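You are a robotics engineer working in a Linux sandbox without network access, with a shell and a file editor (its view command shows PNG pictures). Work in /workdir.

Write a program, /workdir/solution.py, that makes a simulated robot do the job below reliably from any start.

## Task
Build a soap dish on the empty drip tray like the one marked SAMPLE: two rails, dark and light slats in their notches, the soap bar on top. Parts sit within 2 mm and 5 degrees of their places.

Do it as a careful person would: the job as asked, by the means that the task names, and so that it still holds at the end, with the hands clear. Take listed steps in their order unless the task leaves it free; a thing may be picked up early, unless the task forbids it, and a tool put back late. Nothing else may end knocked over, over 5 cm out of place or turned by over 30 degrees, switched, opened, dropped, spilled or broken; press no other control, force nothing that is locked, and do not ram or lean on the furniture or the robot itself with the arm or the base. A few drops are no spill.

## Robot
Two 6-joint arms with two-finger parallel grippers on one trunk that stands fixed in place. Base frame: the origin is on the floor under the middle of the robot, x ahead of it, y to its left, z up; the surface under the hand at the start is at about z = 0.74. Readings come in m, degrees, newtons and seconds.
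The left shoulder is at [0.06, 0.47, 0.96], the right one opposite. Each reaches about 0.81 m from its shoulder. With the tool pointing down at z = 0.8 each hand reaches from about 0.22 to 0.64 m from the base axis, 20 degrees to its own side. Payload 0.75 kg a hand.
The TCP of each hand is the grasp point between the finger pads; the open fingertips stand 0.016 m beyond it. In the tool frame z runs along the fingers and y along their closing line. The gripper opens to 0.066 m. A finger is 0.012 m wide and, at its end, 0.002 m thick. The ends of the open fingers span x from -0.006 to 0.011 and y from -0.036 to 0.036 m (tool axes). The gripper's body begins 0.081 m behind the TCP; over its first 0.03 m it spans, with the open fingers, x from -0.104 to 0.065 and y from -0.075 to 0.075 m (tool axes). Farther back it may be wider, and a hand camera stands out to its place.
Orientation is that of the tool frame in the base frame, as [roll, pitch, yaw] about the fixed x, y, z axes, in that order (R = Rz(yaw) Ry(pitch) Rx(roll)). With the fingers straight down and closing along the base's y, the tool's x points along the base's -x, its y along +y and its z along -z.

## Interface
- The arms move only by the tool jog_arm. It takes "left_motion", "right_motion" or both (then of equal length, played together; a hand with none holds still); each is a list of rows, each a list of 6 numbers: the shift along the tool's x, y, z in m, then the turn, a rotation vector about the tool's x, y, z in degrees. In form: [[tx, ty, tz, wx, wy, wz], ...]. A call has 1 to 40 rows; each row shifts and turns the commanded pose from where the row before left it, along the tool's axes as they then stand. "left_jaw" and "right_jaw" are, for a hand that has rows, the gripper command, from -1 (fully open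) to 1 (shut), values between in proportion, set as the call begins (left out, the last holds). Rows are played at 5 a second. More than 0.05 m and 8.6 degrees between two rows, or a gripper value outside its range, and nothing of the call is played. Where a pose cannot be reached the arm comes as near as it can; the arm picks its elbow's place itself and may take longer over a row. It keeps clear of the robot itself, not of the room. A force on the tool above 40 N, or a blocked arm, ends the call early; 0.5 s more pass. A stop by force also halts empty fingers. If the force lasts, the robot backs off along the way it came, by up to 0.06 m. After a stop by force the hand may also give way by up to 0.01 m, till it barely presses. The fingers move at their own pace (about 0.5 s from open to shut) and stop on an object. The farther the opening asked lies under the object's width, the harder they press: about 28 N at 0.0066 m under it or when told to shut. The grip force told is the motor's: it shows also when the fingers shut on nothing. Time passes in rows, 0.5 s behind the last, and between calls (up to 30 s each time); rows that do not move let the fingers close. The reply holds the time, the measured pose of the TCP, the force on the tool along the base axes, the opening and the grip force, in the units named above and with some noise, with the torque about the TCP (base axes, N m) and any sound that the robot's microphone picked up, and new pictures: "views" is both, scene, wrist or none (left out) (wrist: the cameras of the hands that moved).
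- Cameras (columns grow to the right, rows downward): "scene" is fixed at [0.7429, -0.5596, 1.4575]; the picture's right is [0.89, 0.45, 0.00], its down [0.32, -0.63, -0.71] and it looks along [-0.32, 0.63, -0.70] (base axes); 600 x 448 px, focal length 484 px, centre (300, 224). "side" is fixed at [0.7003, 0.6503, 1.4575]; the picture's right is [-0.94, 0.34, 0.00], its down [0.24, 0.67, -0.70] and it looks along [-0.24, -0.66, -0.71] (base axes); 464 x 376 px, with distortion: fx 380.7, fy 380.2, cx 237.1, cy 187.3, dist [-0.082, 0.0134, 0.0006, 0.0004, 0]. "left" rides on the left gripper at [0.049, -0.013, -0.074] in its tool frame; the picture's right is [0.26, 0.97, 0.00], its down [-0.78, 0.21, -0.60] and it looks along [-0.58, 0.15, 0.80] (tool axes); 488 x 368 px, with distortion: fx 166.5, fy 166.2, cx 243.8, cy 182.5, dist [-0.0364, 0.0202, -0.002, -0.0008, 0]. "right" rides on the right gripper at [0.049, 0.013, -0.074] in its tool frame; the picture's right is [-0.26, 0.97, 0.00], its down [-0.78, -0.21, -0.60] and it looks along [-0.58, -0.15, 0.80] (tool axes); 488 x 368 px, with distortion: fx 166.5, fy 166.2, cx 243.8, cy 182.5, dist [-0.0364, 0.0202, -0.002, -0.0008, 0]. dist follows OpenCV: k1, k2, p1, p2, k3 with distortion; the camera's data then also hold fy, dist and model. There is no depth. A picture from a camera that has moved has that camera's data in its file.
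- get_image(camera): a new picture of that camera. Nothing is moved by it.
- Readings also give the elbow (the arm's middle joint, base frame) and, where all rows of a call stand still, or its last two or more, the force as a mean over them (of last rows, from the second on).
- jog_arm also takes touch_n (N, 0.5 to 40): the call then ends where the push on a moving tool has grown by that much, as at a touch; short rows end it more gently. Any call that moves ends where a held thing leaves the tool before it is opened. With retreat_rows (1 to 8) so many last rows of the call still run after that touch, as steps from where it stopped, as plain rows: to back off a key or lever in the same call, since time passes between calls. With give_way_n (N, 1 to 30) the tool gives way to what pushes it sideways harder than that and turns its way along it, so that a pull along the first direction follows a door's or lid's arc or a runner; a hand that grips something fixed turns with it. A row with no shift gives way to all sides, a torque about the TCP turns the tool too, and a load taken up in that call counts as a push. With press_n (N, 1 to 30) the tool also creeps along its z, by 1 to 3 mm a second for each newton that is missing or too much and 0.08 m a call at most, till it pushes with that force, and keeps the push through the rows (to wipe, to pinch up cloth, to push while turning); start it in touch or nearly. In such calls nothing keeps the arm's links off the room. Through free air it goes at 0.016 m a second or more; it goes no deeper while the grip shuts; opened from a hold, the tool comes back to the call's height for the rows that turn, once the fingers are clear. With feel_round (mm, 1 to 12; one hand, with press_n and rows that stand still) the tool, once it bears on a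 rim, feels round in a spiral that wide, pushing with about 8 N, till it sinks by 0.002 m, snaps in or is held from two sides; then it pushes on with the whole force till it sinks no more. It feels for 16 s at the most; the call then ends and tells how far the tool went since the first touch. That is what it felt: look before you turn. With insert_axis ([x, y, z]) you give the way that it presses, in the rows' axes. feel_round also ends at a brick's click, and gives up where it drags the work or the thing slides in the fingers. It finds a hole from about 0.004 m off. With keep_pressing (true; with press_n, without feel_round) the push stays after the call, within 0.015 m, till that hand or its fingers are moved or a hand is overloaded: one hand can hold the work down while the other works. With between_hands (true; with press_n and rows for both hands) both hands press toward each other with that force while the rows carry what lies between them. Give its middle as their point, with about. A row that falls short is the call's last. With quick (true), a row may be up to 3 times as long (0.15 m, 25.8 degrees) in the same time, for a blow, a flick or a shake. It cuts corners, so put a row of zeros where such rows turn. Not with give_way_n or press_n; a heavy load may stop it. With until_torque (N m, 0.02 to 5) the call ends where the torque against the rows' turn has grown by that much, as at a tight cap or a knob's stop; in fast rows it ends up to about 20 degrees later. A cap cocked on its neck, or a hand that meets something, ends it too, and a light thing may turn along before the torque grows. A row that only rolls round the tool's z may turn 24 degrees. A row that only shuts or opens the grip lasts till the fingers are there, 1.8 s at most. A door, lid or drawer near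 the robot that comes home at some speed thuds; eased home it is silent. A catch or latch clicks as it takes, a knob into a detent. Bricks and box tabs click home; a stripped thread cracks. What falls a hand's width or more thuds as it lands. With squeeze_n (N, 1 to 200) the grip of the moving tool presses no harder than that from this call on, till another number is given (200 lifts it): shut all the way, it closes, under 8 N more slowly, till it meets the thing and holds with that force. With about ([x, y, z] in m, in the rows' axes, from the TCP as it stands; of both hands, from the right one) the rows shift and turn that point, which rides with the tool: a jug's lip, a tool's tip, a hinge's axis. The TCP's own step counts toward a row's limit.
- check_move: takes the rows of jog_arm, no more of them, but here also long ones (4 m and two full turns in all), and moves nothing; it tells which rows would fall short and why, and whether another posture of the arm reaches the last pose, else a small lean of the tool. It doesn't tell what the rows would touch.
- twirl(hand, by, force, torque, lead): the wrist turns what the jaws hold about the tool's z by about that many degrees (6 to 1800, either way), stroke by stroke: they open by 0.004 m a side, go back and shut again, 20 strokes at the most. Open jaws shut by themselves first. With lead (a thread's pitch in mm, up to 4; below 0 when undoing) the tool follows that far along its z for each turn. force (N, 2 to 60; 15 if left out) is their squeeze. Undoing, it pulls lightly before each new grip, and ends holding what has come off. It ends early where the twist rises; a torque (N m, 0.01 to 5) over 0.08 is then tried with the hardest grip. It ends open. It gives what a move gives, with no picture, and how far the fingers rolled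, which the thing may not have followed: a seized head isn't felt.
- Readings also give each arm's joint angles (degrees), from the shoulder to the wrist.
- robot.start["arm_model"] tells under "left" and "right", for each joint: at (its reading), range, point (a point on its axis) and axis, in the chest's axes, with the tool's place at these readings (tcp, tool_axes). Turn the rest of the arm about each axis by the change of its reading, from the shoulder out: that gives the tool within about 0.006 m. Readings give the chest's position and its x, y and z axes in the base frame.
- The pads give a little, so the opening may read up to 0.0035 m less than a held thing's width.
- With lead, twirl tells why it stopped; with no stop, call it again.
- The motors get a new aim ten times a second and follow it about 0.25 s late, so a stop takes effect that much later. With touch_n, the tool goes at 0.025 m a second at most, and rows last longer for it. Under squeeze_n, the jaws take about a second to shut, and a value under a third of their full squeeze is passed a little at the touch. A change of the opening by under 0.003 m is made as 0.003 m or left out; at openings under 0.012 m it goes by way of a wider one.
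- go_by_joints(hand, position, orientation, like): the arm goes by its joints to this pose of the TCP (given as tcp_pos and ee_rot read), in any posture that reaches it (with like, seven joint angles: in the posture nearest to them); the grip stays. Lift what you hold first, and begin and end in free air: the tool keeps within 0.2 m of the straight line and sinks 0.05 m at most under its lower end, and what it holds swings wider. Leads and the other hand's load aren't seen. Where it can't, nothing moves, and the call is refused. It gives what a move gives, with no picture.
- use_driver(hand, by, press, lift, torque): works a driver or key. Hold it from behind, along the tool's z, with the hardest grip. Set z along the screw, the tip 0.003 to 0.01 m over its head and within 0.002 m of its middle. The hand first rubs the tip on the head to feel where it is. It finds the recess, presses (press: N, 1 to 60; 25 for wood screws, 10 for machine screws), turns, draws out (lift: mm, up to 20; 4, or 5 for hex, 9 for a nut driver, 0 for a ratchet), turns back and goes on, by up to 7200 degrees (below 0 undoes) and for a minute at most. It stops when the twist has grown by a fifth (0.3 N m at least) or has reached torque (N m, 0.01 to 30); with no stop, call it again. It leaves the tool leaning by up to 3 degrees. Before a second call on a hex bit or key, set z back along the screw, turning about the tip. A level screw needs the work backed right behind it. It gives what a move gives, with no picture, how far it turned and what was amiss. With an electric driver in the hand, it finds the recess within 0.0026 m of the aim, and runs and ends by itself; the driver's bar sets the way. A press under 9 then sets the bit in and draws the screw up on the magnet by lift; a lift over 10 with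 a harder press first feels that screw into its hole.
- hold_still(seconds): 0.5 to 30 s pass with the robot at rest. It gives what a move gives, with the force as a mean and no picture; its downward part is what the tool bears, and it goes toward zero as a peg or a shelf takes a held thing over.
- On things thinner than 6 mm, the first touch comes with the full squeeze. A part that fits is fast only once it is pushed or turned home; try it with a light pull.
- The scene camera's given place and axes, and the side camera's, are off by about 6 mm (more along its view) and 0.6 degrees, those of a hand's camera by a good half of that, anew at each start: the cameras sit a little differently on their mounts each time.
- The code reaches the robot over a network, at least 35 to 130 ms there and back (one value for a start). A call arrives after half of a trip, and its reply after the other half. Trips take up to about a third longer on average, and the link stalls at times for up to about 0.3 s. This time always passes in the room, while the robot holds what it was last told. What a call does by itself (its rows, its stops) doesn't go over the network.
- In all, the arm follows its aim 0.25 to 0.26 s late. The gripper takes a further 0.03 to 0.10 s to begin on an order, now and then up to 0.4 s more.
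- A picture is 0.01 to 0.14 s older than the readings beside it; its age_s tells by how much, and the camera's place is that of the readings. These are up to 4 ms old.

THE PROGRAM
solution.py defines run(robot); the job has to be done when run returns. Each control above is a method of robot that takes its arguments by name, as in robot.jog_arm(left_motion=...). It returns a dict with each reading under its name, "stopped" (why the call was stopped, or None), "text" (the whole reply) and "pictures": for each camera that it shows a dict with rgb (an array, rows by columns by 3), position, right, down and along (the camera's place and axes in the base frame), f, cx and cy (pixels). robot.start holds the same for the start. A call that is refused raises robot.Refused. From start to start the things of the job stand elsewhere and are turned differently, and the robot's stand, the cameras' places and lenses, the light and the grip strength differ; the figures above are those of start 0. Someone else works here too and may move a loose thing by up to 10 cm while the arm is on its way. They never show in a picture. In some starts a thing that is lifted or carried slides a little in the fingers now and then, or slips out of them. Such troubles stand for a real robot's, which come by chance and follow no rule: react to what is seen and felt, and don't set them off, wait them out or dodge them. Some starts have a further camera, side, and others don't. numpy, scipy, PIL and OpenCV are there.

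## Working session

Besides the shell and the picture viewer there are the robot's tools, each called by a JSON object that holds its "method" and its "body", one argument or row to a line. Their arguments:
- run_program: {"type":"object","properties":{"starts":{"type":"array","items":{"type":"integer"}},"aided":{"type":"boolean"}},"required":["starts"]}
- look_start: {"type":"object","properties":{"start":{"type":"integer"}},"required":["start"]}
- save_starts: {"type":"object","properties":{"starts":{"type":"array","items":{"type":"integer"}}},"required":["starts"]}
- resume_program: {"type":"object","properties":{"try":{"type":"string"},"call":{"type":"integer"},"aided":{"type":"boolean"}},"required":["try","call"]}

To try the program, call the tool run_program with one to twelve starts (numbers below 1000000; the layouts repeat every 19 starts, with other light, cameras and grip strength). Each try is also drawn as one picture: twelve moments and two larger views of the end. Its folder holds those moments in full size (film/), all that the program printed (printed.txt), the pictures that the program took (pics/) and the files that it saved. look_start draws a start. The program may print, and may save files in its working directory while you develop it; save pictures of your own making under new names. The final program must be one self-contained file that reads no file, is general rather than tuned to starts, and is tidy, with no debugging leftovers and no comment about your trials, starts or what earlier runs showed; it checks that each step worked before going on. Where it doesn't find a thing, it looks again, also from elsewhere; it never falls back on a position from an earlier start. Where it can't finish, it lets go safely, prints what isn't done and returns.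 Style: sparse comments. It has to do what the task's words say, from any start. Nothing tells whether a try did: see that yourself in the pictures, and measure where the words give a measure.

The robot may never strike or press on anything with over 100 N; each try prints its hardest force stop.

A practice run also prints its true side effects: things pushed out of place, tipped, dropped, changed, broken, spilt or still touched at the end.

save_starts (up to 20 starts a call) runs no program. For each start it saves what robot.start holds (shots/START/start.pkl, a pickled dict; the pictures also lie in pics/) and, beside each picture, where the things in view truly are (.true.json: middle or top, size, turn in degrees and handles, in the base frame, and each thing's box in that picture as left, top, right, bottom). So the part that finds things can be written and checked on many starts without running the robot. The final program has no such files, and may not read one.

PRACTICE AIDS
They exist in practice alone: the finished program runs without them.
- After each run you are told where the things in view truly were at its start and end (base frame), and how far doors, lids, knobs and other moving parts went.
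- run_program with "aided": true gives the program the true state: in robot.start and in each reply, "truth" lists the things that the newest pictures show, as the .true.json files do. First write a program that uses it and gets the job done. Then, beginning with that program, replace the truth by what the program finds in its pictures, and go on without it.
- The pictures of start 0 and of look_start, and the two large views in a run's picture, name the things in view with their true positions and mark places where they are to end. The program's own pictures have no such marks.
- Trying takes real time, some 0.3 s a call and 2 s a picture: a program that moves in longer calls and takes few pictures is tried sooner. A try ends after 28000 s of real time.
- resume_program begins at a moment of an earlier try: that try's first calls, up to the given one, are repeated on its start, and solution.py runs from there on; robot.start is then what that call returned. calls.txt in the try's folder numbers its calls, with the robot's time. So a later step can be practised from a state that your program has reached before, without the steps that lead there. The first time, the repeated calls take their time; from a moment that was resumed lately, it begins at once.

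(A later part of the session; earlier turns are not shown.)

```bash
cd /workdir; cat src/f_world.py src/d_plan.py; cat dev/tr.py dev/x4.py dev/dg.sh
```

```text
# ---------------------------------------------------------------- what is known of the table

TABLE_TOP = Box(np.array([1.0, 1.0, 0.1]), shift(z=TABLE - 0.1))
SAMPLE_BOXES = [Box(np.array([85, 85, 16]) * MM, shift(z=-24 * MM)), Box(np.array([80, 54, 20]) * MM, shift(z=10 * MM)),
                Box(SOAP.half, DISH[-1].pose)]
BOTTLE = np.array([25, 25, 50]) * MM
# The merits of a sighting that rule a part out, that do for a part which is missing, and that do by themselves.
GONE, LIKELY, CERTAIN = 0.1, 0.42, 0.66
NEARBY = spread(4, 4, 0.02, 0.02, 0.02, 2)


class Part:
    """`pose` is that of the part's outline with z up; within it the part is rolled over by `quarters`."""

    def __init__(self, merit, kind, pose):
        self.merit, self.kind, self.shape = merit, kind, SHAPES[kind]
        self.seat, self.moves, self.misses = None, 0, 0
        self.lay(pose)

    def lay(self, pose):
        quarters = round(roll_of(pose) / (np.pi / 2))
        self.pose, self.quarters = pose @ turn("x", -quarters * np.pi / 2), quarters % (2 if self.shape is SOAP else 4)

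    def face(self, like):
        if self.pose[:3, 0] @ like[:3, 0] < 0:
            self.pose, self.quarters = self.pose @ turn("z", np.pi), -self.quarters % 4

    @property
    def model(self):
        return alone(self.kind, self.quarters)

    @property
    def body(self):
        return placed(self.model, self.pose)[0]

    @property
    def half(self):
        return self.shape.half[[0, 2, 1]] if self.quarters % 2 else self.shape.half

    @property
    def box(self):
        return Box(self.half, self.pose)

    @property
    def skeleton(self):
        return cloud(lattice(self.half, (2, 2, 2)) / MM, 12)

    @property
    def on_table(self):
        return abs(self.pose[2, 3] - self.half[2] - TABLE) < 1 * MM and self.pose[2, 2] > 0.999

    @property
    def opening(self):
        return min(2 * self.half[1] + (16 * MM if self.on_table else 10 * MM), OPEN)


def overlap(a, b):
    return clearance(lattice(a.half * (0.7, 0.5, 0.5), (20, 3, 2)), [a.pose], [b.box]) < 8 * MM


def in_place(part, off):
    if part.shape is SOAP:
        return np.hypot(*off[:2]) < (1.2 + 0.15 * part.misses) * MM and abs(off[2]) < 1.5 * MM and abs(off[3:]).max() < 3.5 * DEG
    return bool((abs(off) < spread(2.5, 2.5, 1.8, 9, 2.5, 3)).all())


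class World:
    def __init__(self, hands):
        self.hands = hands
        self.tray = self.sample = None
        self.parts, self.bottles, self.ghosts = [], [], []
        self.tones = [[] for _ in range(5)]
        self.setbacks, self.dice = 0, np.random.default_rng(0)

    def whim(self):
        """A random cost, so that a move that keeps failing gives way to others."""
        return self.dice.uniform(0, min(max(self.setbacks - 1, 0), 3))

    @property
    def seated(self):
        return [part.seat for part in self.parts if part.seat]

    @property
    def loose(self):
        return [part for part in self.parts if not part.seat]

    @property
    def pattern(self):
        """The kinds of the sample's slats; None while one of them is in doubt."""
        tones = [np.median(values) + 0.22 if len(values) > 5 else 0 for values in self.tones]
        return ["dark" if tone < 0 else "light" for tone in tones] if min(map(abs, tones)) > 0.12 else None

    def empty_seats(self):
        """The empty places, stage by stage."""
        return [[seat for seat in seats if not any(np.allclose(seat.pose, other.pose) for other in self.seated)]
                for seats in stages(self.pattern)]

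    def open_seats(self):
        return next(filter(None, self.empty_seats()), [])

    def exposed(self):
        """The seated parts on which no other rests."""
        seated = [part for part in self.parts if part.seat]
        return [part for part in seated if not any(other.pose[2, 3] > part.pose[2, 3] + 4 * MM and clearance(
            other.skeleton, [other.pose], [part.box]) < 4 * MM for other in seated)]

    def needed(self):
        return Counter(seat.kind for seats in stages(self.pattern) for seat in seats)

    def missing(self, merit=LIKELY):
        return self.needed() - Counter(part.kind for part in self.parts if part.merit >= merit)

    def forget(self, part):
        self.parts = [other for other in self.parts if other is not part]

    def fixtures(self):
        boxes = [] if self.tray is None else [Box(SHAPES[kind].half, pose) for kind, pose in placed(EMPTY_TRAY, self.tray)]
        boxes += [Box(half, self.sample.pose @ at) for half, at in SAMPLE_BOXES] if self.sample else []
        return boxes + [Box(BOTTLE, bottle.pose) for bottle in self.bottles]

    def boxes(self, without=None):
        """All that the hands keep clear of; the table beyond the bottles counts as taken."""
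        drift = shift(*np.mean([hand.error[6:9] for hand in self.hands], axis=0))
        beyond = [Box(np.array([0.05, 0.1, 0.05]), shift(y=0.11 * np.sign(b.pose[1, 3])) @ b.pose) for b in self.bottles]
        return [*(Box(half, drift @ pose) for half, pose in STAND), *self.fixtures(), *beyond,
                *(part.box for part in self.parts if part is not without)]

    def around(self, part):
        """The bodies that may hide the part or lie behind it."""
        bodies = placed(EMPTY_TRAY, self.tray) + [other.body for other in self.parts if other is not part]
        return [body for body in bodies if apart(body.pose, part.pose) < 0.16]

    def note_overview(self, view):
        """Takes the tray's place from the first view that shows it, and sets later views right by it."""
        fit = find_tray(view)
        if fit and fit.agree > 0.6:
            self.tray = fit.pose if self.tray is None else self.tray
            view.pose = self.tray @ inv(nearer_end(fit.pose, self.tray)) @ view.pose
        sample = find_sample(view)
        if sample and sample.merit > (self.sample.merit if self.sample else 0.2):
            self.sample = sample
        self.note_bottles(view)

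    def read_sample(self, view):
        fit = fit_tray(view, DISH, self.sample.pose, spread(7, 7, 1, 0.5, 0.5, 4))
        trace("sample", None, view, fit)
        if fit.agree > 0.5:
            self.sample = self.sample._replace(pose=nearer_end(fit.pose, self.tray))
            self.tones = [old + new for old, new in zip(self.tones, slat_tones(view, self.sample.pose))]

    def note_bottles(self, view):
        for bottle in find_bottles(view):
            if all(apart(bottle.pose, other.pose) > 0.04 for other in self.bottles):
                self.bottles.append(bottle)

    def note_parts(self, view, postures=(0,)):
        """Brings the loose parts up to date; of two sightings at one spot the clearer one stays."""
        view = copy(view)
        view.blocked = view.blocked.copy()
        for half, pose in self.fixtures():
            view.block(apply(inv(view.pose) @ pose, lattice(half, (2, 2, 2))), 1)
        for part in self.loose:
            if apart(part.pose, view.pose) < 0.25 and view.shows(view.project(apply(part.pose, part.skeleton))).mean() > 0.9:
                if part.on_table and sight(view, part.kind, part.body.pose, NEARBY, self.around(part), tries=200).merit < GONE:
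                    self.forget(part)
        region = (np.linalg.norm(GRID - view.pose[:2, 3], axis=2) < 0.33) & (GRID[..., 0] > 0.22)
        for part in (Part(*sighting) for sighting in find_parts(view, region, postures)):
            rivals = [other for other in self.loose if overlap(part, other)]
            least = CERTAIN if any(apart(part.pose, ghost) < 0.03 for ghost in self.ghosts) else LIKELY
            if part.pose[0, 3] > 0.235 and part.merit > max([least, *(other.merit for other in rivals)]):
                part.moves = max([0, *(other.moves for other in rivals)])
                self.parts = [other for other in self.parts if other not in rivals] + [part]

    def note_strays(self, views, spot):
        for kind in self.missing(CERTAIN):
            doubtful = [part for part in self.loose if part.kind == kind and part.merit < CERTAIN]
            known = placed(EMPTY_TRAY, self.tray) + [part.body for part in self.parts if part not in doubtful]
            sighting = find_stray(views, kind, known, np.linalg.norm(GRID - spot[:2], axis=2) < 0.16)
            trace("stray", None, views, kind, known, spot, sighting)
            if sighting and sighting.merit > 0.82 - 0.03 * self.setbacks:
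                part = Part(*sighting)
                self.parts = [other for other in self.parts if other not in doubtful or not overlap(part, other)] + [part]
                for seat in self.open_seats():
                    place = nearer_end(self.tray @ seat.pose, part.pose)
                    if seat.kind == kind and not part.quarters and in_place(part, log(inv(place) @ part.pose)):
                        part.pose, part.seat = place, seat

    def weed(self):
        """Drops the doubtful sightings of kinds of which there are enough."""
        for part in sorted(self.loose, key=lambda part: part.merit):
            if part.merit < CERTAIN and sum(other.kind == part.kind for other in self.parts) > self.needed()[part.kind]:
                self.forget(part)


# ---------------------------------------------------------------- room for the hand

def cloud(corners, spacing):
    """Points on the lines between all the corners of a convex lump (mm)."""
    corners = np.array(corners, float)
    points = np.concatenate([np.linspace(a, b, int(np.linalg.norm(b - a) / spacing) + 2)
                             for k, a in enumerate(corners) for b in corners[:k]])
    return points[np.unique(np.round(points / spacing), axis=0, return_index=True)[1]] * MM


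def brick(xs, ys, zs):
    return [(x, y, z) for x in xs for y in ys for z in zs]


FINGER = np.concatenate([MM * np.array(brick((-1, 10), (0, 2.6), (16.5,))), cloud(FINGER_LUMPS[0] / MM, 7),
                         cloud(brick((-25, 27), (7, 36), (-68, -45)), 18)])
PALM = np.concatenate([cloud(brick((-25, 25), (-75, 75), (-111, -81)), 20), cloud(brick((35, 65), (-25, 25), (-95, -65)), 20),
                       cloud(brick((-30, 30), (-35, 35), (-215, -111)), 30),
                       cloud([(x, y, z) for y in (-22, 22) for x, z in ((-103, -95), (-63, -113), (-112, -117))], 12)])
TIP = np.array([4.5, 0, 16.5]) * MM
Box = namedtuple("Box", "half pose")
STAND = [Box(np.array([0.3, 0.7, 0.03]), shift(-0.11, 0, 0.81)), Box(np.array([0.1, 0.06, 0.5]), shift(-0.02, 0, 1.2)),
         *(Box(np.array([0.1, 0.1, 0.1]), shift(0.06, y, 0.92)) for y in (-0.47, 0.47))]


def hand_points(opening):
    return np.concatenate([both_fingers(FINGER, opening), PALM])


def clearance(points, poses, boxes):
    """The least distance between the boxes and points that ride along the poses."""
    points = np.concatenate([apply(pose, points) for pose in poses])
    least = 1.0
    for half, pose in boxes:
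        out = np.maximum(abs((points - pose[:3, 3]) @ pose[:3, :3]) - half, 0)
        least = min(least, np.sqrt((out * out).sum(1).min()))
    return least


def raised(pose, height):
    return shift(z=height) @ pose


def facing(way, lean):
    """The tool's axes, leaning toward a heading with the hand camera ahead."""
    return turn("z", way) @ turn("y", -lean) @ turn("x", np.pi)


def grasp(along, height, lean, roll=0.0):
    """The tool in a part's frame, the fingertips that far along it and that far above its middle."""
    return shift(along, 0, height) @ turn("x", roll) @ facing(0, lean) @ shift(*-TIP)


def lean_of(hold):
    return np.arctan2(hold[0, 2], -hold[2, 2])


def squared(hold, most=np.pi):
    """The nearest grasp that has the pads flat on the part's sides and leans by so much at most."""
    return grasp(*apply(hold, TIP)[::2], np.clip(lean_of(hold), -most, most))


def tipped(shape, roll):
    """Tips a part over its lower long edge."""
    edge = shape.half * [0, -np.sign(roll), -1]
    return shift(*edge) @ turn("x", roll) @ shift(*-edge)


def roll_of(pose):
    return np.arctan2(pose[2, 1], pose[2, 2])


def levelled(pose):
    return pose @ turn("x", -roll_of(pose))


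def ends(pose):
    return pose, pose @ turn("z", np.pi)


def nearer_end(pose, like):
    return max(ends(pose), key=lambda end: end[:3, 0] @ like[:3, 0])


def swing(side, start, goal, laps):
    """Poses that take the wrist round the shoulder and turn the tool about the vertical."""
    ends, leans = [], []
    for pose in (start, goal):
        w = pose[:3, 3] - pose[:3, 2] * TOOL - shoulder(side)
        yaw = np.arctan2(pose[1, 1], pose[0, 1])
        ends.append(np.array([np.hypot(w[0], w[1]), np.arctan2(w[1], w[0]), w[2], yaw]))
        leans.append(turn("z", -yaw) @ frame(pose[:3, :3]))
    change = ends[1] - ends[0]
    change[3] = wrap(change[3]) + 2 * np.pi * laps
    bend = np.linalg.norm(log(inv(leans[0]) @ leans[1])[3:])
    count = int(max((abs(change) / [0.035, 4 * DEG, 0.035, 7.5 * DEG]).max(), bend / (6 * DEG))) + 2
    poses = []
    for share in np.arange(1, count + 1) / count:
        radius, azimuth, z, yaw = ends[0] + change * share
        wrist = shoulder(side) + [radius * np.cos(azimuth), radius * np.sin(azimuth), z]
        poses.append(shift(*wrist) @ turn("z", yaw) @ between(*leans, share) @ shift(z=TOOL))
    return poses


def column(pose, height):
    count = int(abs(height) / 0.025) + 1
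    return [raised(pose, height * k / count) for k in range(count + 1)]


def route(hand, goal, points, boxes):
    """Joint angles along the lowest clear way to the goal: up, round and down, with pauses for the arm to catch up."""
    start, low, high = hand.pose, np.minimum(Q_MIN, hand.q) - DEG, np.maximum(Q_MAX, hand.q) + DEG

    def joined(up, across, down):
        return np.array(up[1:] + up[-1:] * 2 + across + down[-1:] + down[::-1])

    for margin in (28 * MM, 16 * MM):
        for level, laps in product(TABLE + np.array([0.062, 0.08, 0.1, 0.13, 0.17, 0.22]), (0, 1, -1)):
            up, down = (column(pose, max(level - pose[2, 3], 0)) for pose in (start, goal))
            across = swing(hand.side, up[-1], down[-1], laps)
            path = joined(*([hand.joints(pose) for pose in poses] for poses in (up, across, down)))
            if (path >= low).all() and (path <= high).all() and abs(np.diff(path, axis=0)).max() < 30 * DEG:
                if clearance(points, across, boxes) > margin:
                    return path
        up, down = (column(pose, max(TABLE + 0.24 - pose[2, 3], 0)) for pose in (start, goal))
        up, down = ([q for q in map(hand.joints, poses) if q[2] > Q_MIN[2] - DEG] for poses in (up, down))
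        aloft = np.r_[min((up[-1][0] + down[-1][0]) / 2, 45 * DEG), 15 * DEG, 85 * DEG]
        for stops in ([up[-1], down[-1]], [up[-1], np.r_[aloft, up[-1][3:]], np.r_[aloft, down[-1][3:]], down[-1]]):
            across = [q for a, b in zip(stops, stops[1:]) for q in np.linspace(a, b, int(abs(b - a).max() / (4 * DEG)) + 2)[1:]]
            if clearance(points, [hand.pose_at(q) for q in across], boxes) > margin:
                return joined(up, across, down)
    raise NoWay(f"the {hand.name} arm has no clear way")


import pickle, time, sys
np.set_printoptions(precision=1, suppress=True, linewidth=170)
U = np.array([1e3] * 3 + [1 / DEG] * 3)
import builtins
LOG = sys.stdout if 'cv2' in globals() and 'montage' in globals() else open('log.txt', 'a')
def print(*a, **k):
    builtins.print(*a, file=LOG, flush=True)
LAGS = []; MOVED = [None]; COUNT = [0]; JOB = []; CALLS = [0]; LAST = [{}]; BEFORE = [None]; NOW = [0.0]; TRUTH = {}; PROBE = [False]
def snap(tag, view, items, **more):
    COUNT[0] += 1; job = JOB[0]; w = job.world
    d = dict(tag=tag, rgb=view.rgb, f=view.f, c=view.c, k=view.k, pose=view.pose, given=view.given, blocked=np.packbits(view.blocked),
             items=[tuple(i) for i in items], truth=LAST[0].get('truth'), call=CALLS[0], tray=w.tray, before=BEFORE[0], sample=w.sample and tuple(w.sample), bottles=[tuple(b) for b in w.bottles],
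             parts=[(p.kind, p.body.pose, p.seat and p.seat.pose) for p in w.parts], hands=[(h.name, h.q, h.pose, h.mount, h.gap, h.hold, h.error, h.force) for h in job.hands], busy=job.busy and job.busy.name, **more)
    pickle.dump(d, open('v%03d.pkl' % COUNT[0], 'wb'))
    return 'v%03d' % COUNT[0]
def watch(robot):
    class R:
        start = robot.start; Refused = robot.Refused
        def __getattr__(self, n):
            f = getattr(robot, n)
            def g(*a, **k):
                CALLS[0] += 1; LAST[0] = f(*a, **k); NOW[0] = LAST[0].get('t', NOW[0])
                if LAST[0].get('stopped'): print('  STOP', CALLS[0], LAST[0]['stopped'])
                if 'thud' in LAST[0].get('text', ''): print('  SOUND', CALLS[0], [l for l in LAST[0]['text'].split('\n') if 'thud' in l])
                note_truth(LAST[0]); return LAST[0]
            return g
    note_truth(robot.start)
    return R()
def note_truth(r):
    for t in r.get('truth') or []:
        if t['name'] == 'drip tray': TRUTH['tray'] = frame(rot('z', t['yaw'] * DEG), t['centre'])
def kind_name(n):
    return 'rail' if 'rail' in n else 'soap' if 'soap bar' in n else n.split()[0] if 'slat' in n else None
def true_miss(kind, pose):
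    T = [t for t in LAST[0].get('truth') or [] if kind_name(t['name']) == kind]
    if not T or 'tray' not in TRUTH: return ''
    tr = min(ends(TRUTH['tray']), key=lambda e: abs(wrap(heading(e) - heading(JOB[0].world.tray))))
    pose = tr @ inv(JOB[0].world.tray) @ pose
    t = min(T, key=lambda t: np.linalg.norm(t['centre'] - pose[:3, 3]))
    return 'TRUE %s %s tilt %s d %s %.1f' % ((np.array(t['centre']) - tr[:3, 3]) * 1000, t.get('yaw'), t.get('tilt'), (pose[:3, 3] - t['centre']) / MM, wrap(heading(pose) - t.get('yaw', 0) * DEG, np.pi) / DEG)
def true_offset(m):
    T = [t for t in LAST[0].get('truth') or [] if kind_name(t['name']) == m.seat.kind]
    if not T or 'tray' not in TRUTH: return ''
    g = min(ends(TRUTH['tray']), key=lambda e: abs(wrap(heading(e) - heading(JOB[0].world.tray)))) @ inv(JOB[0].world.tray) @ m.goal
    t = min(T, key=lambda t: np.linalg.norm(t['centre'] - g[:3, 3]))
    return ' TRUE %s yaw %.0f tilt %s' % (apply(inv(g), t['centre']) / MM * [1, np.sign(m.roll), 1], wrap(t['yaw'] * DEG - heading(g), np.pi) / DEG, t.get('tilt'))
def trace(tag, hand=None, *a):
    w = JOB[0].world
    if tag == 'tray':
        view, fit = a
        print('  tray', hand.name, 'agree %.2f' % fit.agree, 'inn', log(inv(w.tray) @ fit.pose) * U, 'err', hand.error[:6] / DEG, hand.error[6:9] / MM, round(hand.error[9] / DEG, 2), snap(tag, view, [('tray', w.tray)]))
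    elif tag in ('part', 'held'):
        view, fit, part = a
        h = inv(fit.pose) @ hand.pose
        print('  ' + tag, part.kind, 'agree %.2f' % fit.agree if tag == 'held' else '%s merit %.2f %s' % (fit.kind, fit.merit, ''), 'change', log(inv(part.pose) @ fit.pose) * U, 'tip', apply(h, TIP) / MM, 'lean %.1f' % (np.arctan2(h[0, 2], -h[2, 2]) / DEG),
              snap(tag, view, placed(part.model, fit.pose), part=w.parts.index(part)), true_miss(part.kind, fit.pose))
    elif tag == 'seat':
        view, fit, part = a
        if part.moves and (fit.agree < 0.7 or part is MOVED[0]): print('  seat', part.kind, 'agree %.2f' % fit.agree, log(inv(part.pose) @ fit.pose) * U, snap(tag, view, [(part.kind, fit.pose)], part=w.parts.index(part)) if part is MOVED[0] else '', true_miss(part.kind, fit.pose))
    elif tag == 'sample':
        print('SAMPLE agree %.2f' % a[1].agree, log(inv(w.sample.pose) @ a[1].pose) * U, snap(tag, a[0], placed(DISH, a[1].pose)))
    elif tag == 'see':
        BEFORE[0] = a[0].pose
    elif tag == 'sweep':
        snap(tag, a[0], [])
    elif tag == 'probe':
        if not PROBE[0]: print('  ' + a[0], apply(inv(w.tray), hand.pose[:3, 3]) / MM, 'F', hand.force)
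        else:
            r = JOB[0].robot.get_image(camera=hand.name); view = hand.place(View(r['pictures'][hand.name])); pose = hand.pose @ inv(hand.hold)
            print('  probe', a[0], apply(inv(w.tray), hand.pose[:3, 3]) / MM, 'F', hand.force, snap(a[0], view, [(a[1].kind, pose)], part=w.parts.index(a[1])), true_miss(a[1].kind, pose))
    elif tag == 'world':
        print('WORLD t %.0f tray' % NOW[0], w.tray[:2, 3] / MM, '%.1f' % (heading(w.tray) / DEG), 'sample', w.sample and ('%.2f' % w.sample.merit, (w.sample.pose - w.tray)[:2, 3] / MM), [round(float(np.median(t)), 2) if t else None for t in w.tones], 'bottles', [((b.pose - w.tray)[:2, 3] / MM).round().tolist() for b in w.bottles])
        print('   ', ' | '.join('%s%s %.2f %s %d' % (p.kind, '*' if p.seat else '/%d' % p.quarters * bool(p.quarters), p.merit, ((p.pose - w.tray)[:2, 3] / MM).round().astype(int), heading(p.pose) / DEG) for p in w.parts))
    elif tag in ('down', 'shut'):
        print('  ' + tag, 'miss', (hand.pose[:3, 3] - a[0][:3, 3]) / MM, 'F', hand.force, 'gap %.1f' % (hand.gap / MM))
    elif tag == 'lag':
        LAGS.append([*(hand.pose - a[0])[:3, 3] / MM, hand.q[2] / DEG]); np.save('lags.npy', LAGS)
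    elif tag == 'stray':
        views, kind, known, spot, s = a; COUNT[0] += 1
        pickle.dump(dict(views=[dict(rgb=v.rgb, f=v.f, c=v.c, k=v.k, pose=v.pose, given=v.given, blocked=np.packbits(v.blocked)) for v in views], kind=kind, known=[tuple(b) for b in known], spot=spot,
                         found=s and tuple(s), truth=LAST[0].get('truth'), tray=w.tray, true_tray=TRUTH.get('tray')), open('stray%03d.pkl' % COUNT[0], 'wb'))
        print('STRAY', kind, COUNT[0], s and ('%.2f' % s.merit, 'roll %.0f pitch %.0f' % (roll_of(s.pose) / DEG, np.arcsin(s.pose[2, 0]) / DEG), true_miss(kind, s.pose)))
    elif tag == 'step':
        m = a[1]; txt = ''
        if PROBE[0]:
            r = JOB[0].robot.get_image(camera=hand.name); view = hand.place(View(r['pictures'][hand.name])); txt = snap('step', view, [(m.seat.kind, hand.pose @ inv(hand.hold))], goal=m.goal, roll=m.roll) + true_offset(m)
        print('  step', a[0].offset_now(m), 'F', hand.force, txt)
    elif tag == 'move':
        m = a[0]; tip = apply(m.hold, TIP); MOVED[0] = m.part; s = m.setting
        print('MOVE', CALLS[0], 't%.0f' % NOW[0], m.part.kind + '/%d' % m.part.quarters * bool(m.part.quarters), ((m.start - w.tray)[:2, 3] / MM).round().astype(int), hand.name[0], 'c%.1f' % m.cost, 'a%.0f' % (tip[0] / MM), 'l%.0f' % (np.arcsin(m.hold[0, 2]) / DEG), 'p%.0f' % (np.arcsin(m.hold[2, 1]) / DEG),
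              'SEAT %s r%.1f' % (((s.goal - w.tray)[:2, 3] / MM).round().astype(int), s.roll / DEG) if s else 'STAGE')
    elif tag == 'stage':
        print('  stage', ((a[0] - w.tray)[:2, 3] / MM).round(), round(heading(a[0]) / DEG))
    elif tag == 'state':
        save_state(JOB[0], 'state%03d.pkl' % CALLS[0])
    else:
        print(tag, getattr(hand, 'name', hand), *a)
def plain(v):
    return ('__' + type(v).__name__, tuple(v)) if isinstance(v, (Body, Sighting)) else [plain(x) for x in v] if isinstance(v, list) else v
def rich(v):
    return globals()[v[0][2:]](*v[1]) if isinstance(v, tuple) and isinstance(v[0], str) and v[0][:2] == '__' else [rich(x) for x in v] if isinstance(v, list) else v
def save_state(job, fn):
    f = lambda o, skip: {k: plain(v) for k, v in o.__dict__.items() if k not in skip}
    pickle.dump(dict(job=f(job, ('robot', 'hands', 'world', 'busy', 'hover')), world=f(job.world, ('hands', 'parts')), calls=CALLS[0], busy=job.busy and job.busy.name, truth=TRUTH,
                     parts=[f(p, ('shape',)) for p in job.world.parts], hands=[f(h, ('robot', 'load')) for h in job.hands], loads=[h.load and job.world.parts.index(h.load) for h in job.hands]), open(fn, 'wb'))
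def load_state(robot, fn):
    d = pickle.load(open(fn, 'rb')); CALLS[0] = d['calls']; TRUTH.update(d['truth'])
    def make(cls, fields, **more):
        o = cls.__new__(cls); o.__dict__.update({k: rich(v) for k, v in fields.items()}, **more); return o
    hands = [make(Hand, h, robot=robot) for h in d['hands']]
    world = make(World, d['world'], hands=hands, parts=[make(Part, p, shape=SHAPES[p['kind']]) for p in d['parts']])
    for h, k in zip(hands, d['loads']): h.load = None if k is None else world.parts[k]
    JOB.append(make(Job, d['job'], robot=robot, hands=hands, world=world, busy=next((h for h in hands if h.name == d['busy']), None)))
    return JOB[0]
_take = Hand.take
def _take2(self, reply):
    _take(self, reply); self.force = np.array(reply.get(self.name + '_mean force', reply[self.name + '_ft_force']))
Hand.take = _take2


def run(robot):
    robot = watch(robot); PROBE[0] = False
    job = Job(robot); JOB.append(job)
    try:
        job.build()
    except Exception as e:
        import traceback; print('GAVE UP', traceback.format_exc()); builtins.print(repr(e)[:100])
    job.withdraw()
    builtins.print('seated', len(job.world.seated), 't', NOW[0])
#!/bin/bash
# digest: dg.sh run [pattern]
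for r in /workdir/runs/$1_start*; do echo "== ${r##*/}"; grep -a "${2:-^MOVE\|^DROP\|^STRAY\|^short\|STOP\|TROUBLE\|GAVE\|SOUND\|UNSEAT\|^stopped\|Error\|Trouble}" $r/log.txt | sed 's/change .*tip/tip/' | cut -c1-${3:-140}; done
```

```bash
cd /workdir; cat src/a_geom.py; ls runs | tail -20
```

```text
"""Builds the soap dish on the drip tray: two rails, five slats and the soap bar."""
from collections import Counter, namedtuple
from contextlib import suppress
from copy import copy
from functools import cached_property
from itertools import product

import cv2
import numpy as np
from scipy.spatial.distance import cdist
from scipy.spatial.transform import Rotation

MM = 1e-3
DEG = np.pi / 180
TABLE = 0.74


# ---------------------------------------------------------------- poses

def rot(axis, angle):
    c, s = np.cos(angle), np.sin(angle)
    return np.array({"x": [[1, 0, 0], [0, c, -s], [0, s, c]], "y": [[c, 0, s], [0, 1, 0], [-s, 0, c]],
                     "z": [[c, -s, 0], [s, c, 0], [0, 0, 1]]}[axis])


def frame(R=np.eye(3), p=(0, 0, 0)):
    T = np.eye(4)
    T[:3, :3], T[:3, 3] = R, p
    return T


def shift(x=0.0, y=0.0, z=0.0):
    return frame(p=(x, y, z))


def turn(axis, angle):
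    return frame(rot(axis, angle))


def inv(T):
    return frame(T[:3, :3].T, -T[:3, :3].T @ T[:3, 3])


def apply(T, points):
    return np.asarray(points) @ T[:3, :3].T + T[:3, 3]


def exp(v):
    return frame(cv2.Rodrigues(np.array(v[3:6], float))[0], v[:3])


def log(T):
    return np.r_[T[:3, 3], Rotation.from_matrix(T[:3, :3]).as_rotvec()]


def exp_many(V):
    T = np.tile(np.eye(4), (len(V), 1, 1))
    T[:, :3, :3], T[:, :3, 3] = Rotation.from_rotvec(V[:, 3:]).as_matrix(), V[:, :3]
    return T


def on_table(x, y, yaw, height=0.0):
    return frame(rot("z", yaw), (x, y, TABLE + height))


def heading(T):
    return np.arctan2(T[1, 0], T[0, 0])


def apart(a, b):
    return np.linalg.norm(a[:2, 3] - b[:2, 3])


def wrap(angle, period=2 * np.pi):
    return (angle + period / 2) % period - period / 2


def spread(x, y, z, rx, ry, rz):
    """Standard deviations of a pose, from millimetres and degrees."""
    return np.r_[np.array([x, y, z]) * MM, np.array([rx, ry, rz]) * DEG]


# ---------------------------------------------------------------- shapes

class Shape:
    """A box with box-shaped cuts, centred on its origin, x along its length (given in mm)."""

    def __init__(self, size, cuts=(), spacing=3.5):
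        self.half = np.array(size) * MM / 2
        cuts = np.clip(np.array(cuts, float).reshape(-1, 2, 3) * MM, -self.half, self.half)
        grid = [np.unique(np.r_[-self.half[a], self.half[a], cuts[:, :, a].ravel()]) for a in range(3)]
        mids = np.stack(np.meshgrid(*[(g[1:] + g[:-1]) / 2 for g in grid], indexing="ij"), -1)
        solid = np.ones(mids.shape[:3], bool)
        for lo, hi in cuts:
            solid &= ~((mids > lo) & (mids < hi)).all(-1)
        self.boxes = np.array([[[grid[a][i[a] + k] for a in range(3)] for k in (0, 1)]
                               for i in np.argwhere(solid)])
        edges = []
        for a in range(3):
            b, c = (a + 1) % 3, (a + 2) % 3
            cells = np.pad(solid, 1).transpose(a, b, c)
            for j, k in np.ndindex(len(grid[b]), len(grid[c])):
                around = cells[:, j:j + 2, k:k + 2].reshape(-1, 4)
                code = around @ [1, 2, 4, 8] * (around.sum(1) % 2)
                breaks = np.flatnonzero(np.diff(code))
                for i0, i1 in zip(breaks[:-1], breaks[1:]):
                    if code[i1]:
                        edge = np.zeros((2, 3))
                        edge[:, a], edge[:, b], edge[:, c] = grid[a][[i0, i1]], grid[b][j], grid[c][k]
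                        edges.append(edge)
        self.edges = np.array(edges)
        self.corners = self.half * (np.array(list(np.ndindex(2, 2, 2))) * 2 - 1)
        ticks = [np.linspace(-h, h, 2 * int(2 * h / spacing / MM + 0.5) + 1)[1::2] for h in self.half]
        skin = []
        for a, axis in enumerate(np.eye(3)):
            points = np.array(list(product(*ticks[:a], grid[a], *ticks[a + 1:])))
            below, above = (np.pad(solid, 1)[tuple(map(np.searchsorted, grid, (points + k * axis).T))] for k in (-1e-5, 1e-5))
            skin.append(np.c_[points, np.outer(below * 1 - above, axis)][below != above])
        self.skin, self.outward = np.hsplit(np.vstack(skin), 2)


RAIL_OFFSET = 27 * MM
NOTCH_PITCH = 26 * MM
NOTCH_DEPTH = 5 * MM
GROOVE_DEPTH = 8 * MM
TRAY = Shape((148, 96, 16), [[(-64.8, low, 0.2), (64.8, high, 9)] for low, high in ((-32.7, -21.3), (-16.3, 16.3), (21.3, 32.7))])
SURROUND = Shape((175.4, 123.4, 7.4), [[(-74.7, -48.7, -9), (74.7, 48.7, 9)]])
RAIL = Shape((128, 10, 20), [[(26 * k - 6.1, -9, 5), (26 * k + 6.1, 9, 11)] for k in range(-2, 3)])
SLAT = Shape((88, 11, 18), [[(27 * k - 5.7, -9, -10), (27 * k + 5.7, 9, -4)] for k in (-1, 1)])
SOAP = Shape((78, 54, 24))
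SHAPES = {"tray": TRAY, "surround": SURROUND, "rail": RAIL, "slat": SLAT, "dark": SLAT, "light": SLAT, "soap": SOAP}
FLOOR = TRAY.half[2] - GROOVE_DEPTH
SLAT_BOTTOM = FLOOR + 2 * RAIL.half[2] - 2 * NOTCH_DEPTH
Body = namedtuple("Body", "kind pose")
EMPTY_TRAY = [Body("tray", np.eye(4)), Body("surround", shift(z=-4.3 * MM))]


def placed(bodies, pose):
    return [Body(kind, pose @ at) for kind, at in bodies]


def alone(kind, quarters=0):
    return [Body(kind, turn("x", quarters * np.pi / 2))]


def slat_seats(pattern):
    return [Body(kind, shift((k - 2) * NOTCH_PITCH, 0, SLAT_BOTTOM + SLAT.half[2]) @ turn("z", np.pi / 2))
            for k, kind in enumerate(pattern)]


def stages(pattern):
    """The places in the tray's frame, in the order of the work: the slats go in from the middle outward."""
    rails = [Body("rail", shift(0, k * RAIL_OFFSET, FLOOR + RAIL.half[2])) for k in (-1, 1)]
    slats = slat_seats(pattern)
    return rails, slats[2:3], slats[1::2], slats[::4], [Body("soap", shift(z=SLAT_BOTTOM + 2 * SLAT.half[2] + SOAP.half[2]))]


DISH = [EMPTY_TRAY[0], *(body for stage in stages(["slat"] * 5) for body in stage)]


# ---------------------------------------------------------------- arm kinematics

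SIDE = {"left": 1.0, "right": -1.0}
ELBOW = np.array([0.0595, 0.0, 0.3])
UPPER, BEND = np.linalg.norm(ELBOW), np.arctan2(ELBOW[0], ELBOW[2])
FORE, TOOL = 0.3, 0.1998
Q_MIN = np.array([-20, -40, 20, -110, 12, -170]) * DEG
Q_MAX = np.array([110, 68.5, 160, 110, 120, 170]) * DEG


def shoulder(side):
    return np.array([0.06, 0.47 * side, 0.96])


def links(side, q):
    """The elbow, the wrist and the tool's pose at joint angles q."""
    R = rot("z", -side * q[0]) @ rot("y", q[1])
    elbow = shoulder(side) + R @ ELBOW
    R = R @ rot("y", q[2])
    wrist = elbow + R[:, 2] * FORE
    R = R @ rot("z", -side * q[3]) @ rot("y", q[4]) @ rot("z", -side * q[5])
    return elbow, wrist, frame(R, wrist + R[:, 2] * TOOL)


def forward(side, q):
    return links(side, q)[2]


def solve(side, T):
    """Joint angles for a tool pose, with the elbow up; beyond the arm's length the elbow comes out straight."""
    w = T[:3, 3] - T[:3, 2] * TOOL - shoulder(side)
    c = np.clip((w @ w - UPPER ** 2 - FORE ** 2) / (2 * UPPER * FORE), -1, 1)
    b = np.arccos(c)
    waist = np.arctan2(w[1], w[0])
    lift = np.arctan2(np.hypot(w[0], w[1]), w[2]) - np.arctan2(FORE * np.sin(b), UPPER + FORE * c) - BEND
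    M = (rot("z", waist) @ rot("y", lift + b + BEND)).T @ T[:3, :3]
    return np.array([-side * waist, lift, b + BEND, -side * np.arctan2(M[1, 2], M[0, 2]),
                     np.arccos(np.clip(M[2, 2], -1, 1)), -side * np.arctan2(M[2, 1], -M[2, 0])])
037_start1011
037_start1012
037_start1013
037_start1014
037_start1015
037_start1016
038_start1017
038_start1018
038_start1019
038_start1020
038_start1021
038_start1022
038_start1023
038_start1024
038_start1025
038_start1035
038_start1054
038_start1073
039_start1054
039_start1073
```

```bash
cd /workdir; cp dev/final_b.py solution.py; sed -n 1,140p runs/039_start1054/log.txt | cut -c1-190 | sed -n 20,120p; ls runs/039_start1054 | head -80 | tr '\n' ' '
```

```text
  tray left agree 0.93 inn [-0.8  0.3 -0.8 -0.3 -0.4  0.1] err [-0.4 -0.1  0.   2.8  1.4 -2.5] [ 6.4 12.9  1.6] 0.4 v019
  held rail agree 0.82 change [-1.2  0.8  0.9 -0.3 -0.8  0.3] tip [-11.8  -0.3   3.1] lean 37.2 v020 TRUE [-26.   1.  42.] 90.0 tilt 9 d [0.3 1.4 1. ] 0.1
refit left 10.0 10.0
  tray left agree 0.92 inn [-0.3 -0.4  0.1 -0.2 -0.2  0. ] err [-0.4 -0.1  0.   2.9  1.5 -2.5] [ 6.4 13.6  1.6] 0.39 v021
  held rail agree 0.84 change [-0.4 -0.3 -0.1 -0.4 -0.1 -0. ] tip [-12.   -0.1   3.2] lean 37.4 v022 TRUE [-25.   0.  27.] 90.0 tilt 10 d [-0.3  0.4  0.6] -0.2
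  step [0.8 3.8 8.2] F [-14.    7.2   4.8] 
  step [ 0.7 -0.5  4.8] F [-16.4   9.    4.2] 
  step [1.2 1.1 1.1] F [-16.7  11.5   5.9] 
  step [1.2 1.2 1. ] F [-6.8  5.2  7.9] 
  tray left agree 0.79 inn [-0.7  0.   0.2  0.4  0.   0. ] err [-0.5 -0.1  0.   2.8  1.5 -2.5] [ 6.  13.3  1.4] 0.41 v023
  tray left agree 0.91 inn [ 1.4 -0.9 -0.6  0.5 -0.2  0.2] err [-0.3 -0.1 -0.   2.6  1.3 -2.2] [ 5.7 15.1  1.1] 0.31 v024
  seat rail agree 0.92 [ 0.3 -0.   0.2  0.   0.   0. ] v025 TRUE [-27.  -1.  10.] 90.0 tilt 0 d [-0.   0.7  0.2] 0.0
MOVE 65 t208 rail [-258 -213] r c14.5 a0 l33 p0 STAGE
  held rail agree 0.73 change [-0.2  0.3 -0.2  0.  -0.1  0. ] tip [-1.6 -1.5 42.7] lean 32.3 v026 TRUE [-256. -212.    2.] 18.0 tilt 0 d [-1.  -1.8 -0.2] -0.4
  held rail agree 0.71 change [-0.1 -0.3  0.  -0.  -0.1  0.1] tip [-1.  -0.6 16.5] lean 32.5 v027 TRUE [-256. -212.    2.] 18.0 tilt 0 d [-1.1 -2.1  0. ] -0.3
  down miss [-0.2  0.1 -0.9] F [1.4 0.8 1.6] gap 26.0
  shut miss [-0.4 -0.2 -1.1] F [1.3 0.8 3.8] gap 9.1
  held rail agree 0.67 change [-0.  -0.1 -0.2 -0.2 -0.6  0. ] tip [-0.4  0.   2.6] lean 32.3 v028 TRUE [-256. -212.   33.] 17.0 tilt 0 d [-1.7 -2.5  0.1] 0.4
  stage [-244. -218.] -60
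  held rail agree 0.76 change [ 0.2 -0.1 -0.5  0.1  0.5 -0.1] tip [-0.6  0.1  3.1] lean 32.8 v029 TRUE [-242. -216.   29.] -60.0 tilt 1 d [-1.3 -1.8 -0.5] 0.3
MOVE 82 t248 rail [-243 -217] l c12.0 a-36 l38 p-5 SEAT [27  0] r22.0
  held rail agree 0.90 change [-0.2  2.3  0.  -0.  -0.1 -0.4] tip [-34.7  -2.1  42.3] lean 38.0 v030 TRUE [-240. -216.    2.] -60.0 tilt 0 d [ 0.2 -1.2  0. ] -0.1
  held rail agree 0.92 change [-0.1 -0.2  0.5  0.  -0.1  0. ] tip [-35.6   0.2  17.3] lean 37.8 v031 TRUE [-240. -216.    2.] -60.0 tilt 0 d [-0.1 -1.1  0.5] -0.1
  down miss [ 0.3  0.  -0.1] F [ 1.5 -3.5  2.2] gap 25.9
  shut miss [ 0.  -0.1 -0.2] F [ 0.7 -0.9  4.3] gap 9.1
  held rail agree 0.71 change [ 0.1  0.1  0.5  5.2 -0.3  0. ] tip [-36.5   0.3   3. ] lean 37.9 v032 TRUE [-240. -216.   31.] -60.0 tilt 5 d [-0.7 -0.8 -0.5] -0.2
  tray left agree 0.89 inn [-0.2  1.3 -0.2  0.  -0.4 -0.1] err [-0.3 -0.1 -0.   2.9  1.3 -2.5] [ 6.4 15.8  0.7] 0.32 v033
  held rail agree 0.89 change [-0.8  1.4 -0.1 -0.2 -0.3  0.3] tip [-36.1   0.2   2.9] lean 37.8 v034 TRUE [27.  1. 40.] -90.0 tilt 22 d [-0.3  0.9  0.3] 0.2
refit left 22.0 22.0
  tray left agree 0.85 inn [-0.2 -0.1 -0.1  0.1 -0.   0. ] err [-0.3 -0.1 -0.   2.9  1.3 -2.5] [ 6.2 15.9  0.7] 0.32 v035
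  held rail agree 0.91 change [-0.2 -0.   0.2  0.3  0.2 -0.1] tip [-36.2   0.    2.6] lean 38.2 v036 TRUE [27. -1. 26.] -90.0 tilt 22 d [0.1 1.  1. ] 0.3
  step [2.  4.9 9.4] F [ 1.6 -0.8  3.3] 
  step [-0.3 -0.1  6.3] F [-16.4   6.9   4.1] 
  step [0.4 2.6 6. ] F [-7.7  5.1  5.9] 
  step [-1.9  0.3  3.9] F [19.4 -6.5 -5.5] 
  step [-0.5  0.7  2.4] F [-18.4   9.2   6.7] 
  step [-0.2  1.4  2.4] F [-17.1   9.2   6.2] 
  tray left agree 0.69 inn [-0.5  0.9 -0.2  0.3  0.2 -0.2] err [-0.3 -0.1 -0.1  2.7  1.3 -2.2] [ 6.4 16.3  0.3] 0.3 v037
  tray left agree 0.81 inn [ 0.5 -0.4 -0.1  0.1 -0.  -0. ] err [-0.3 -0.1 -0.2  2.7  1.2 -2.2] [ 6.1 16.5  0.2] 0.28 v038
  seat rail agree 0.28 [-0.2 -0.9 -0.3  0.2 -0.1  0. ] v039 TRUE [24. -1. 13.] -90.0 tilt 21 d [ 2.1  1.2 -3.3] 0.0
  seat rail agree 0.95 [ 0.5 -1.5  3.  23.7 -0.5 -0.1] v040 TRUE [24. -1. 13.] -90.0 tilt 21 d [ 1.5  0.5 -0. ] -0.2
UNSEATED None rail
MOVE 113 t327 rail [26 -1] l c19.9 a-36 l33 p-24 SEAT [27  0] r22.0
  tray left agree 0.80 inn [-0.3  0.1  0.  -0.2 -0.1  0. ] err [-0.3 -0.1 -0.2  2.8  1.3 -2.1] [ 6.8 17.3  0.3] 0.27 v041
  held rail agree 0.95 change [-0.2  0.   0.4 -0.9  0.1  0.1] tip [-37.6  18.6  39. ] lean 33.0 v042 TRUE [24. -1. 13.] -90.0 tilt 21 d [1.4 0.7 0.3] -0.1
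  tray left agree 0.84 inn [ 0.4 -0.6  0.8  0.5 -0.5 -0.1] err [-0.2 -0.1 -0.2  2.9  1.2 -2.2] [ 6.  17.5 -0.6] 0.27 v043
  held rail agree 0.94 change [-0.1 -0.7  0.1  0.5 -0.3  0.1] tip [-35.9   6.3  15.8] lean 32.7 v044 TRUE [24. -1. 13.] -90.0 tilt 21 d [0.7 0.8 0.2] -0.1
  down miss [ 5.  -1.4  3.7] F [-13.8   5.5   3.9] gap 19.7
  shut miss [ 5.3 -2.5  4.8] F [-5.7  3.7  7. ] gap 9.8
  held rail agree 0.76 change [-1.4  6.  -7.3 23.8  9.3  2.3] tip [-34.3  -0.1   8.5] lean 43.0 v045 TRUE [23. -1. 23.] -87.0 tilt 19 d [3.6 2.7 5.4] 2.4
TROUBLE None the rail part has slid in the fingers
  stage [-116.  -58.] -60
  held rail agree 0.70 change [ 0.3 -0.1 -3.6  0.   3.3 -0.1] tip [-35.3   0.   10.1] lean 46.3 v046 TRUE [-122.  -58.   20.] -60.0 tilt 6 d [4.2 0.5 3.1] 0.2
  tray left agree 0.71 inn [-0.4 -2.1  2.7 -0.2 -0.1 -0.1] err [-0.2 -0.  -0.1  2.9  1.5 -2. ] [ 5.8 17.7 -1.5] 0.25 v047
  tray left agree 0.72 inn [ 1.4 -0.4 -0.  -2.6 -0.1  0.2] err [-0.3 -0.   0.   3.7  1.5 -2.6] [ 7.6 16.4  0.6] 0.3 v048
MOVE 136 t381 rail [-114  -59] l c9.4 a-36 l38 p0 SEAT [27  0] r20.5
  held rail agree 0.73 change [ 0.1 -0.7 -0.5 -0.   0.1  0.7] tip [-35.1   2.5  42.9] lean 38.4 v049 TRUE [-118.  -60.   -1.] -59.0 tilt 0 d [3.5 0.3 2.5] -0.0
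  held rail agree 0.69 change [ 0.3  0.  -0.6  0.  -0.1 -0. ] tip [-36.5   0.6  17.4] lean 37.8 v050 TRUE [-118.  -60.   -1.] -59.0 tilt 0 d [ 4.1 -0.   2.4] -0.0
  down miss [-0.3 -0.8  0.1] F [ 1.  -1.7 -5.5] gap 26.0
  shut miss [-0.3 -0.4  0.5] F [ 3.9 -2.5 -1.3] gap 9.1
  held rail agree 0.70 change [-0.1 -0.5 -0.2  0.4 -0.6  0.1] tip [-36.1   0.    4.6] lean 37.4 v051 TRUE [-119.  -59.   27.] -59.0 tilt 1 d [ 3.3 -0.7  2.4] 0.2
  tray left agree 0.64 inn [-1.9 -2.4  4.1 -3.3  0.5 -0.2] err [-0.3 -0.   0.   3.7  1.5 -2.6] [ 7.7 16.2  1.2] 0.3 v052
TROUBLE None the dish is not as it was left
  stage [-116.  -58.] -60
  held rail agree 0.72 change [-0.5 -0.3 -3.1 -0.1  4.2 -0.3] tip [-36.1   0.1   5.1] lean 41.6 v053 TRUE [-118.  -57.   22.] -60.0 tilt 5 d [ 3.8 -0.2  2.2] 0.3
  tray left agree 0.67 inn [-2.3 -1.4  2.6 -1.1  0.2 -0.3] err [-0.3  0.1  0.1  3.6  1.8 -2.1] [ 8.1 17.6  1.5] 0.29 v054
  tray left agree 0.73 inn [ 3.5  0.1 -2.4 -1.9  0.   0.4] err [-0.3  0.1  0.2  4.1  1.6 -2.7] [10.  16.1  4.3] 0.29 v055
MOVE 162 t440 rail [-114  -57] l c9.4 a-36 l38 p0 SEAT [27  0] r20.5
  held rail agree 0.75 change [ 0.2 -0.4  1.1 -0.  -0.1  0.1] tip [-37.4   1.1  41. ] lean 38.3 v056 TRUE [-117.  -59.   -1.] -60.0 tilt 0 d [3.4 0.6 4.1] 0.4
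  held rail agree 0.69 change [ 0.6  0.5 -0.3 -0.  -0.1  0.2] tip [-38.7   1.2  17.9] lean 37.9 v057 TRUE [-117.  -59.   -1.] -60.0 tilt 0 d [3.2 0.7 2.7] 0.4
  down miss [ 0.3 -0.4 -0.5] F [ 5.6 -4.  -4.8] gap 25.9
  shut miss [ 0.1 -0.6 -0.1] F [ 5.1 -3.  -1.1] gap 9.1
  held rail agree 0.75 change [ 0.2 -0.4  0.2  0.  -0.3  0. ] tip [-36.2   0.1   3.4] lean 37.9 v058 TRUE [-117.  -59.   30.] -60.0 tilt 1 d [ 3.5 -0.5  2.4] 0.3
  tray left agree 0.66 inn [-3.  -2.   5.  -2.8  0.6 -0.4] err [-0.2  0.4  0.4  3.5  2.4 -1.2] [13.4 18.7  5.9] 0.24 v059
  held rail agree 0.89 change [-3.  -2.2 -5.4 -2.7  0.8  0. ] tip [-36.4  -0.7   3.7] lean 38.2 v060 TRUE [23.  3. 40.] -90.0 tilt 22 d [ 3.4 -0.2 -1.3] 0.1
refit left 20.5 20.5
  tray left agree 0.64 inn [ 0.5 -0.3  0.3 -1.5  0.3  0.2] err [-0.2  0.4  0.4  3.5  2.4 -1.2] [13.4 18.7  5.9] 0.24 v061
TROUBLE None the dish is not as it was left
  stage [-116.  -58.] -60
  held rail agree 0.74 change [ 0.2 -0.1 -0.2 -0.1  0.  -0. ] tip [-36.1   0.2   3.1] lean 38.0 v062 TRUE [-118.  -61.   29.] -60.0 tilt 2 d [ 2.3  3.6 -1.9] 0.2
  tray left agree 0.68 inn [ 1.3  1.1 -2.2 -0.1  0.   0.3] err [-0.2  0.4  0.4  3.6  2.2 -1.5] [13.6 18.4  7.1] 0.23 v063
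  tray left agree 0.74 inn [ 6.9 -1.1 -3.7 -1.9 -0.2  1. ] err [-0.1  0.4  0.6  4.1  1.5 -2.2] [14.6 17.2 10.9] 0.18 v064
MOVE 194 t507 rail [-117  -58] l c7.5 a-36 l38 p0 SEAT [27  0] r19.0
  held rail agree 0.77 change [ 3.6  0.4  0.9 -0.1  0.1 -0.1] tip [-39.5  -0.7  42.2] lean 38.1 v065 TRUE [-118.  -62.   -1.] -60.0 tilt 0 d [3.8 0.4 3.9] 0.3
  held rail agree 0.69 change [ 0.4  0.8  0.3 -0.   0.1  0.2] tip [-37.4  -0.6  17.4] lean 38.0 v066 TRUE [-118.  -62.   -1.] -60.0 tilt 0 d [4.  0.8 3.3] 0.4
  down miss [-0.1  0.3  0.8] F [-6.8  3.9  5.7] gap 26.0
  shut miss [1.2 0.8 1.1] F [-6.1  4.3  4.5] gap 9.1
  held rail agree 0.79 change [ 0.3  1.1  0.6  0.3 -0.  -0.1] tip [-36.9   0.4   4. ] lean 37.9 v067 TRUE [-117.  -61.   28.] -60.0 tilt 1 d [3.7 0.2 3.6] 0.2
  tray left agree 0.66 inn [-4.6 -2.1  5.6 -2.2  0.6 -0.2] err [-0.   0.7  0.7  3.5  2.1 -1.2] [16.5 20.4 11.4] 0.15 v068
  held rail agree 0.93 change [-4.6 -2.3 -7.7 -2.2  3.1  0.2] tip [-37.1  -0.5   5. ] lean 40.4 v069 TRUE [24.  5. 38.] -89.0 tilt 21 d [ 2.8  0.1 -1.6] 0.1
refit left 19.0 19.0
  tray left agree 0.66 inn [ 0.3 -0.4  0.5 -0.7  0.2  0.1] err [ 0.   0.8  0.7  3.4  2.2 -0.9] [17.6 20.8 11.8] 0.13 v070
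  held rail agree 0.92 change [ 0.2 -0.2 -0.4 -0.7  0.5 -0.2] tip [-36.9  -0.2   4. ] lean 40.8 v071 TRUE [25.  0. 30.] -90.0 tilt 22 d [ 2.3  0.1 -1. ] 0.0
  step [0.4 5.7 7.4] F [-17.1   6.2   4.4] 
  step [-1.  -0.7  3.5] F [-16.5   6.4   3.7] 
  step [-0.3  1.3  2.2] F [-18.8  10.2   5.8] 
  step [-0.1  1.8  2.3] F [-8.4  4.8  5.8] 
  tray left agree 0.51 inn [ 2.   3.3 -1.4  0.8 -1.3 -0.1] err [ 0.   0.8  0.7  3.4  2.2 -0.9] [17.6 20.8 11.8] 0.13 v072
  tray left agree 0.58 inn [ 9.7 -0.7 -5.1 -2.1 -0.8  0.6] err [ 0.   0.8  0.7  3.4  2.2 -0.9] [17.6 20.8 11.8] 0.13 v073
  seat rail agree 0.63 [-1.3 -0.7 -0.5  0.3  0.3 -0.2]  TRUE [-28.   0.   8.] 89.0 tilt 4 d [0.3 1.8 1.5] -0.2
UNSEATED None rail
calls.txt film film.png lags.npy log.txt pics printed.txt solution.py state039.pkl state065.pkl state082.pkl state1039.pkl state1110.pkl state113.pkl state1177.pkl state122.pkl state124.pkl state131.pkl state136.pkl state148.pkl state150.pkl state157.pkl state162.pkl state180.pkl state182.pkl state189.pkl state194.pkl state221.pkl state237.pkl state242.pkl state267.pkl state297.pkl state308.pkl state309.pkl state320.pkl state325.pkl state337.pkl state338.pkl state346.pkl state351.pkl state363.pkl state364.pkl state372.pkl state377.pkl state406.pkl state417.pkl state418.pkl state427.pkl state432.pkl state444.pkl state445.pkl state454.pkl state459.pkl state471.pkl state472.pkl state483.pkl state488.pkl state518.pkl state545.pkl state558.pkl state560.pkl state567.pkl state586.pkl state588.pkl state597.pkl state602.pkl state635.pkl state653.pkl state656.pkl state657.pkl state660.pkl state697.pkl state763.pkl state834.pkl state901.pkl state972.pkl stray220.pkl stray221.pkl stray222.pkl stray226.pkl 
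```

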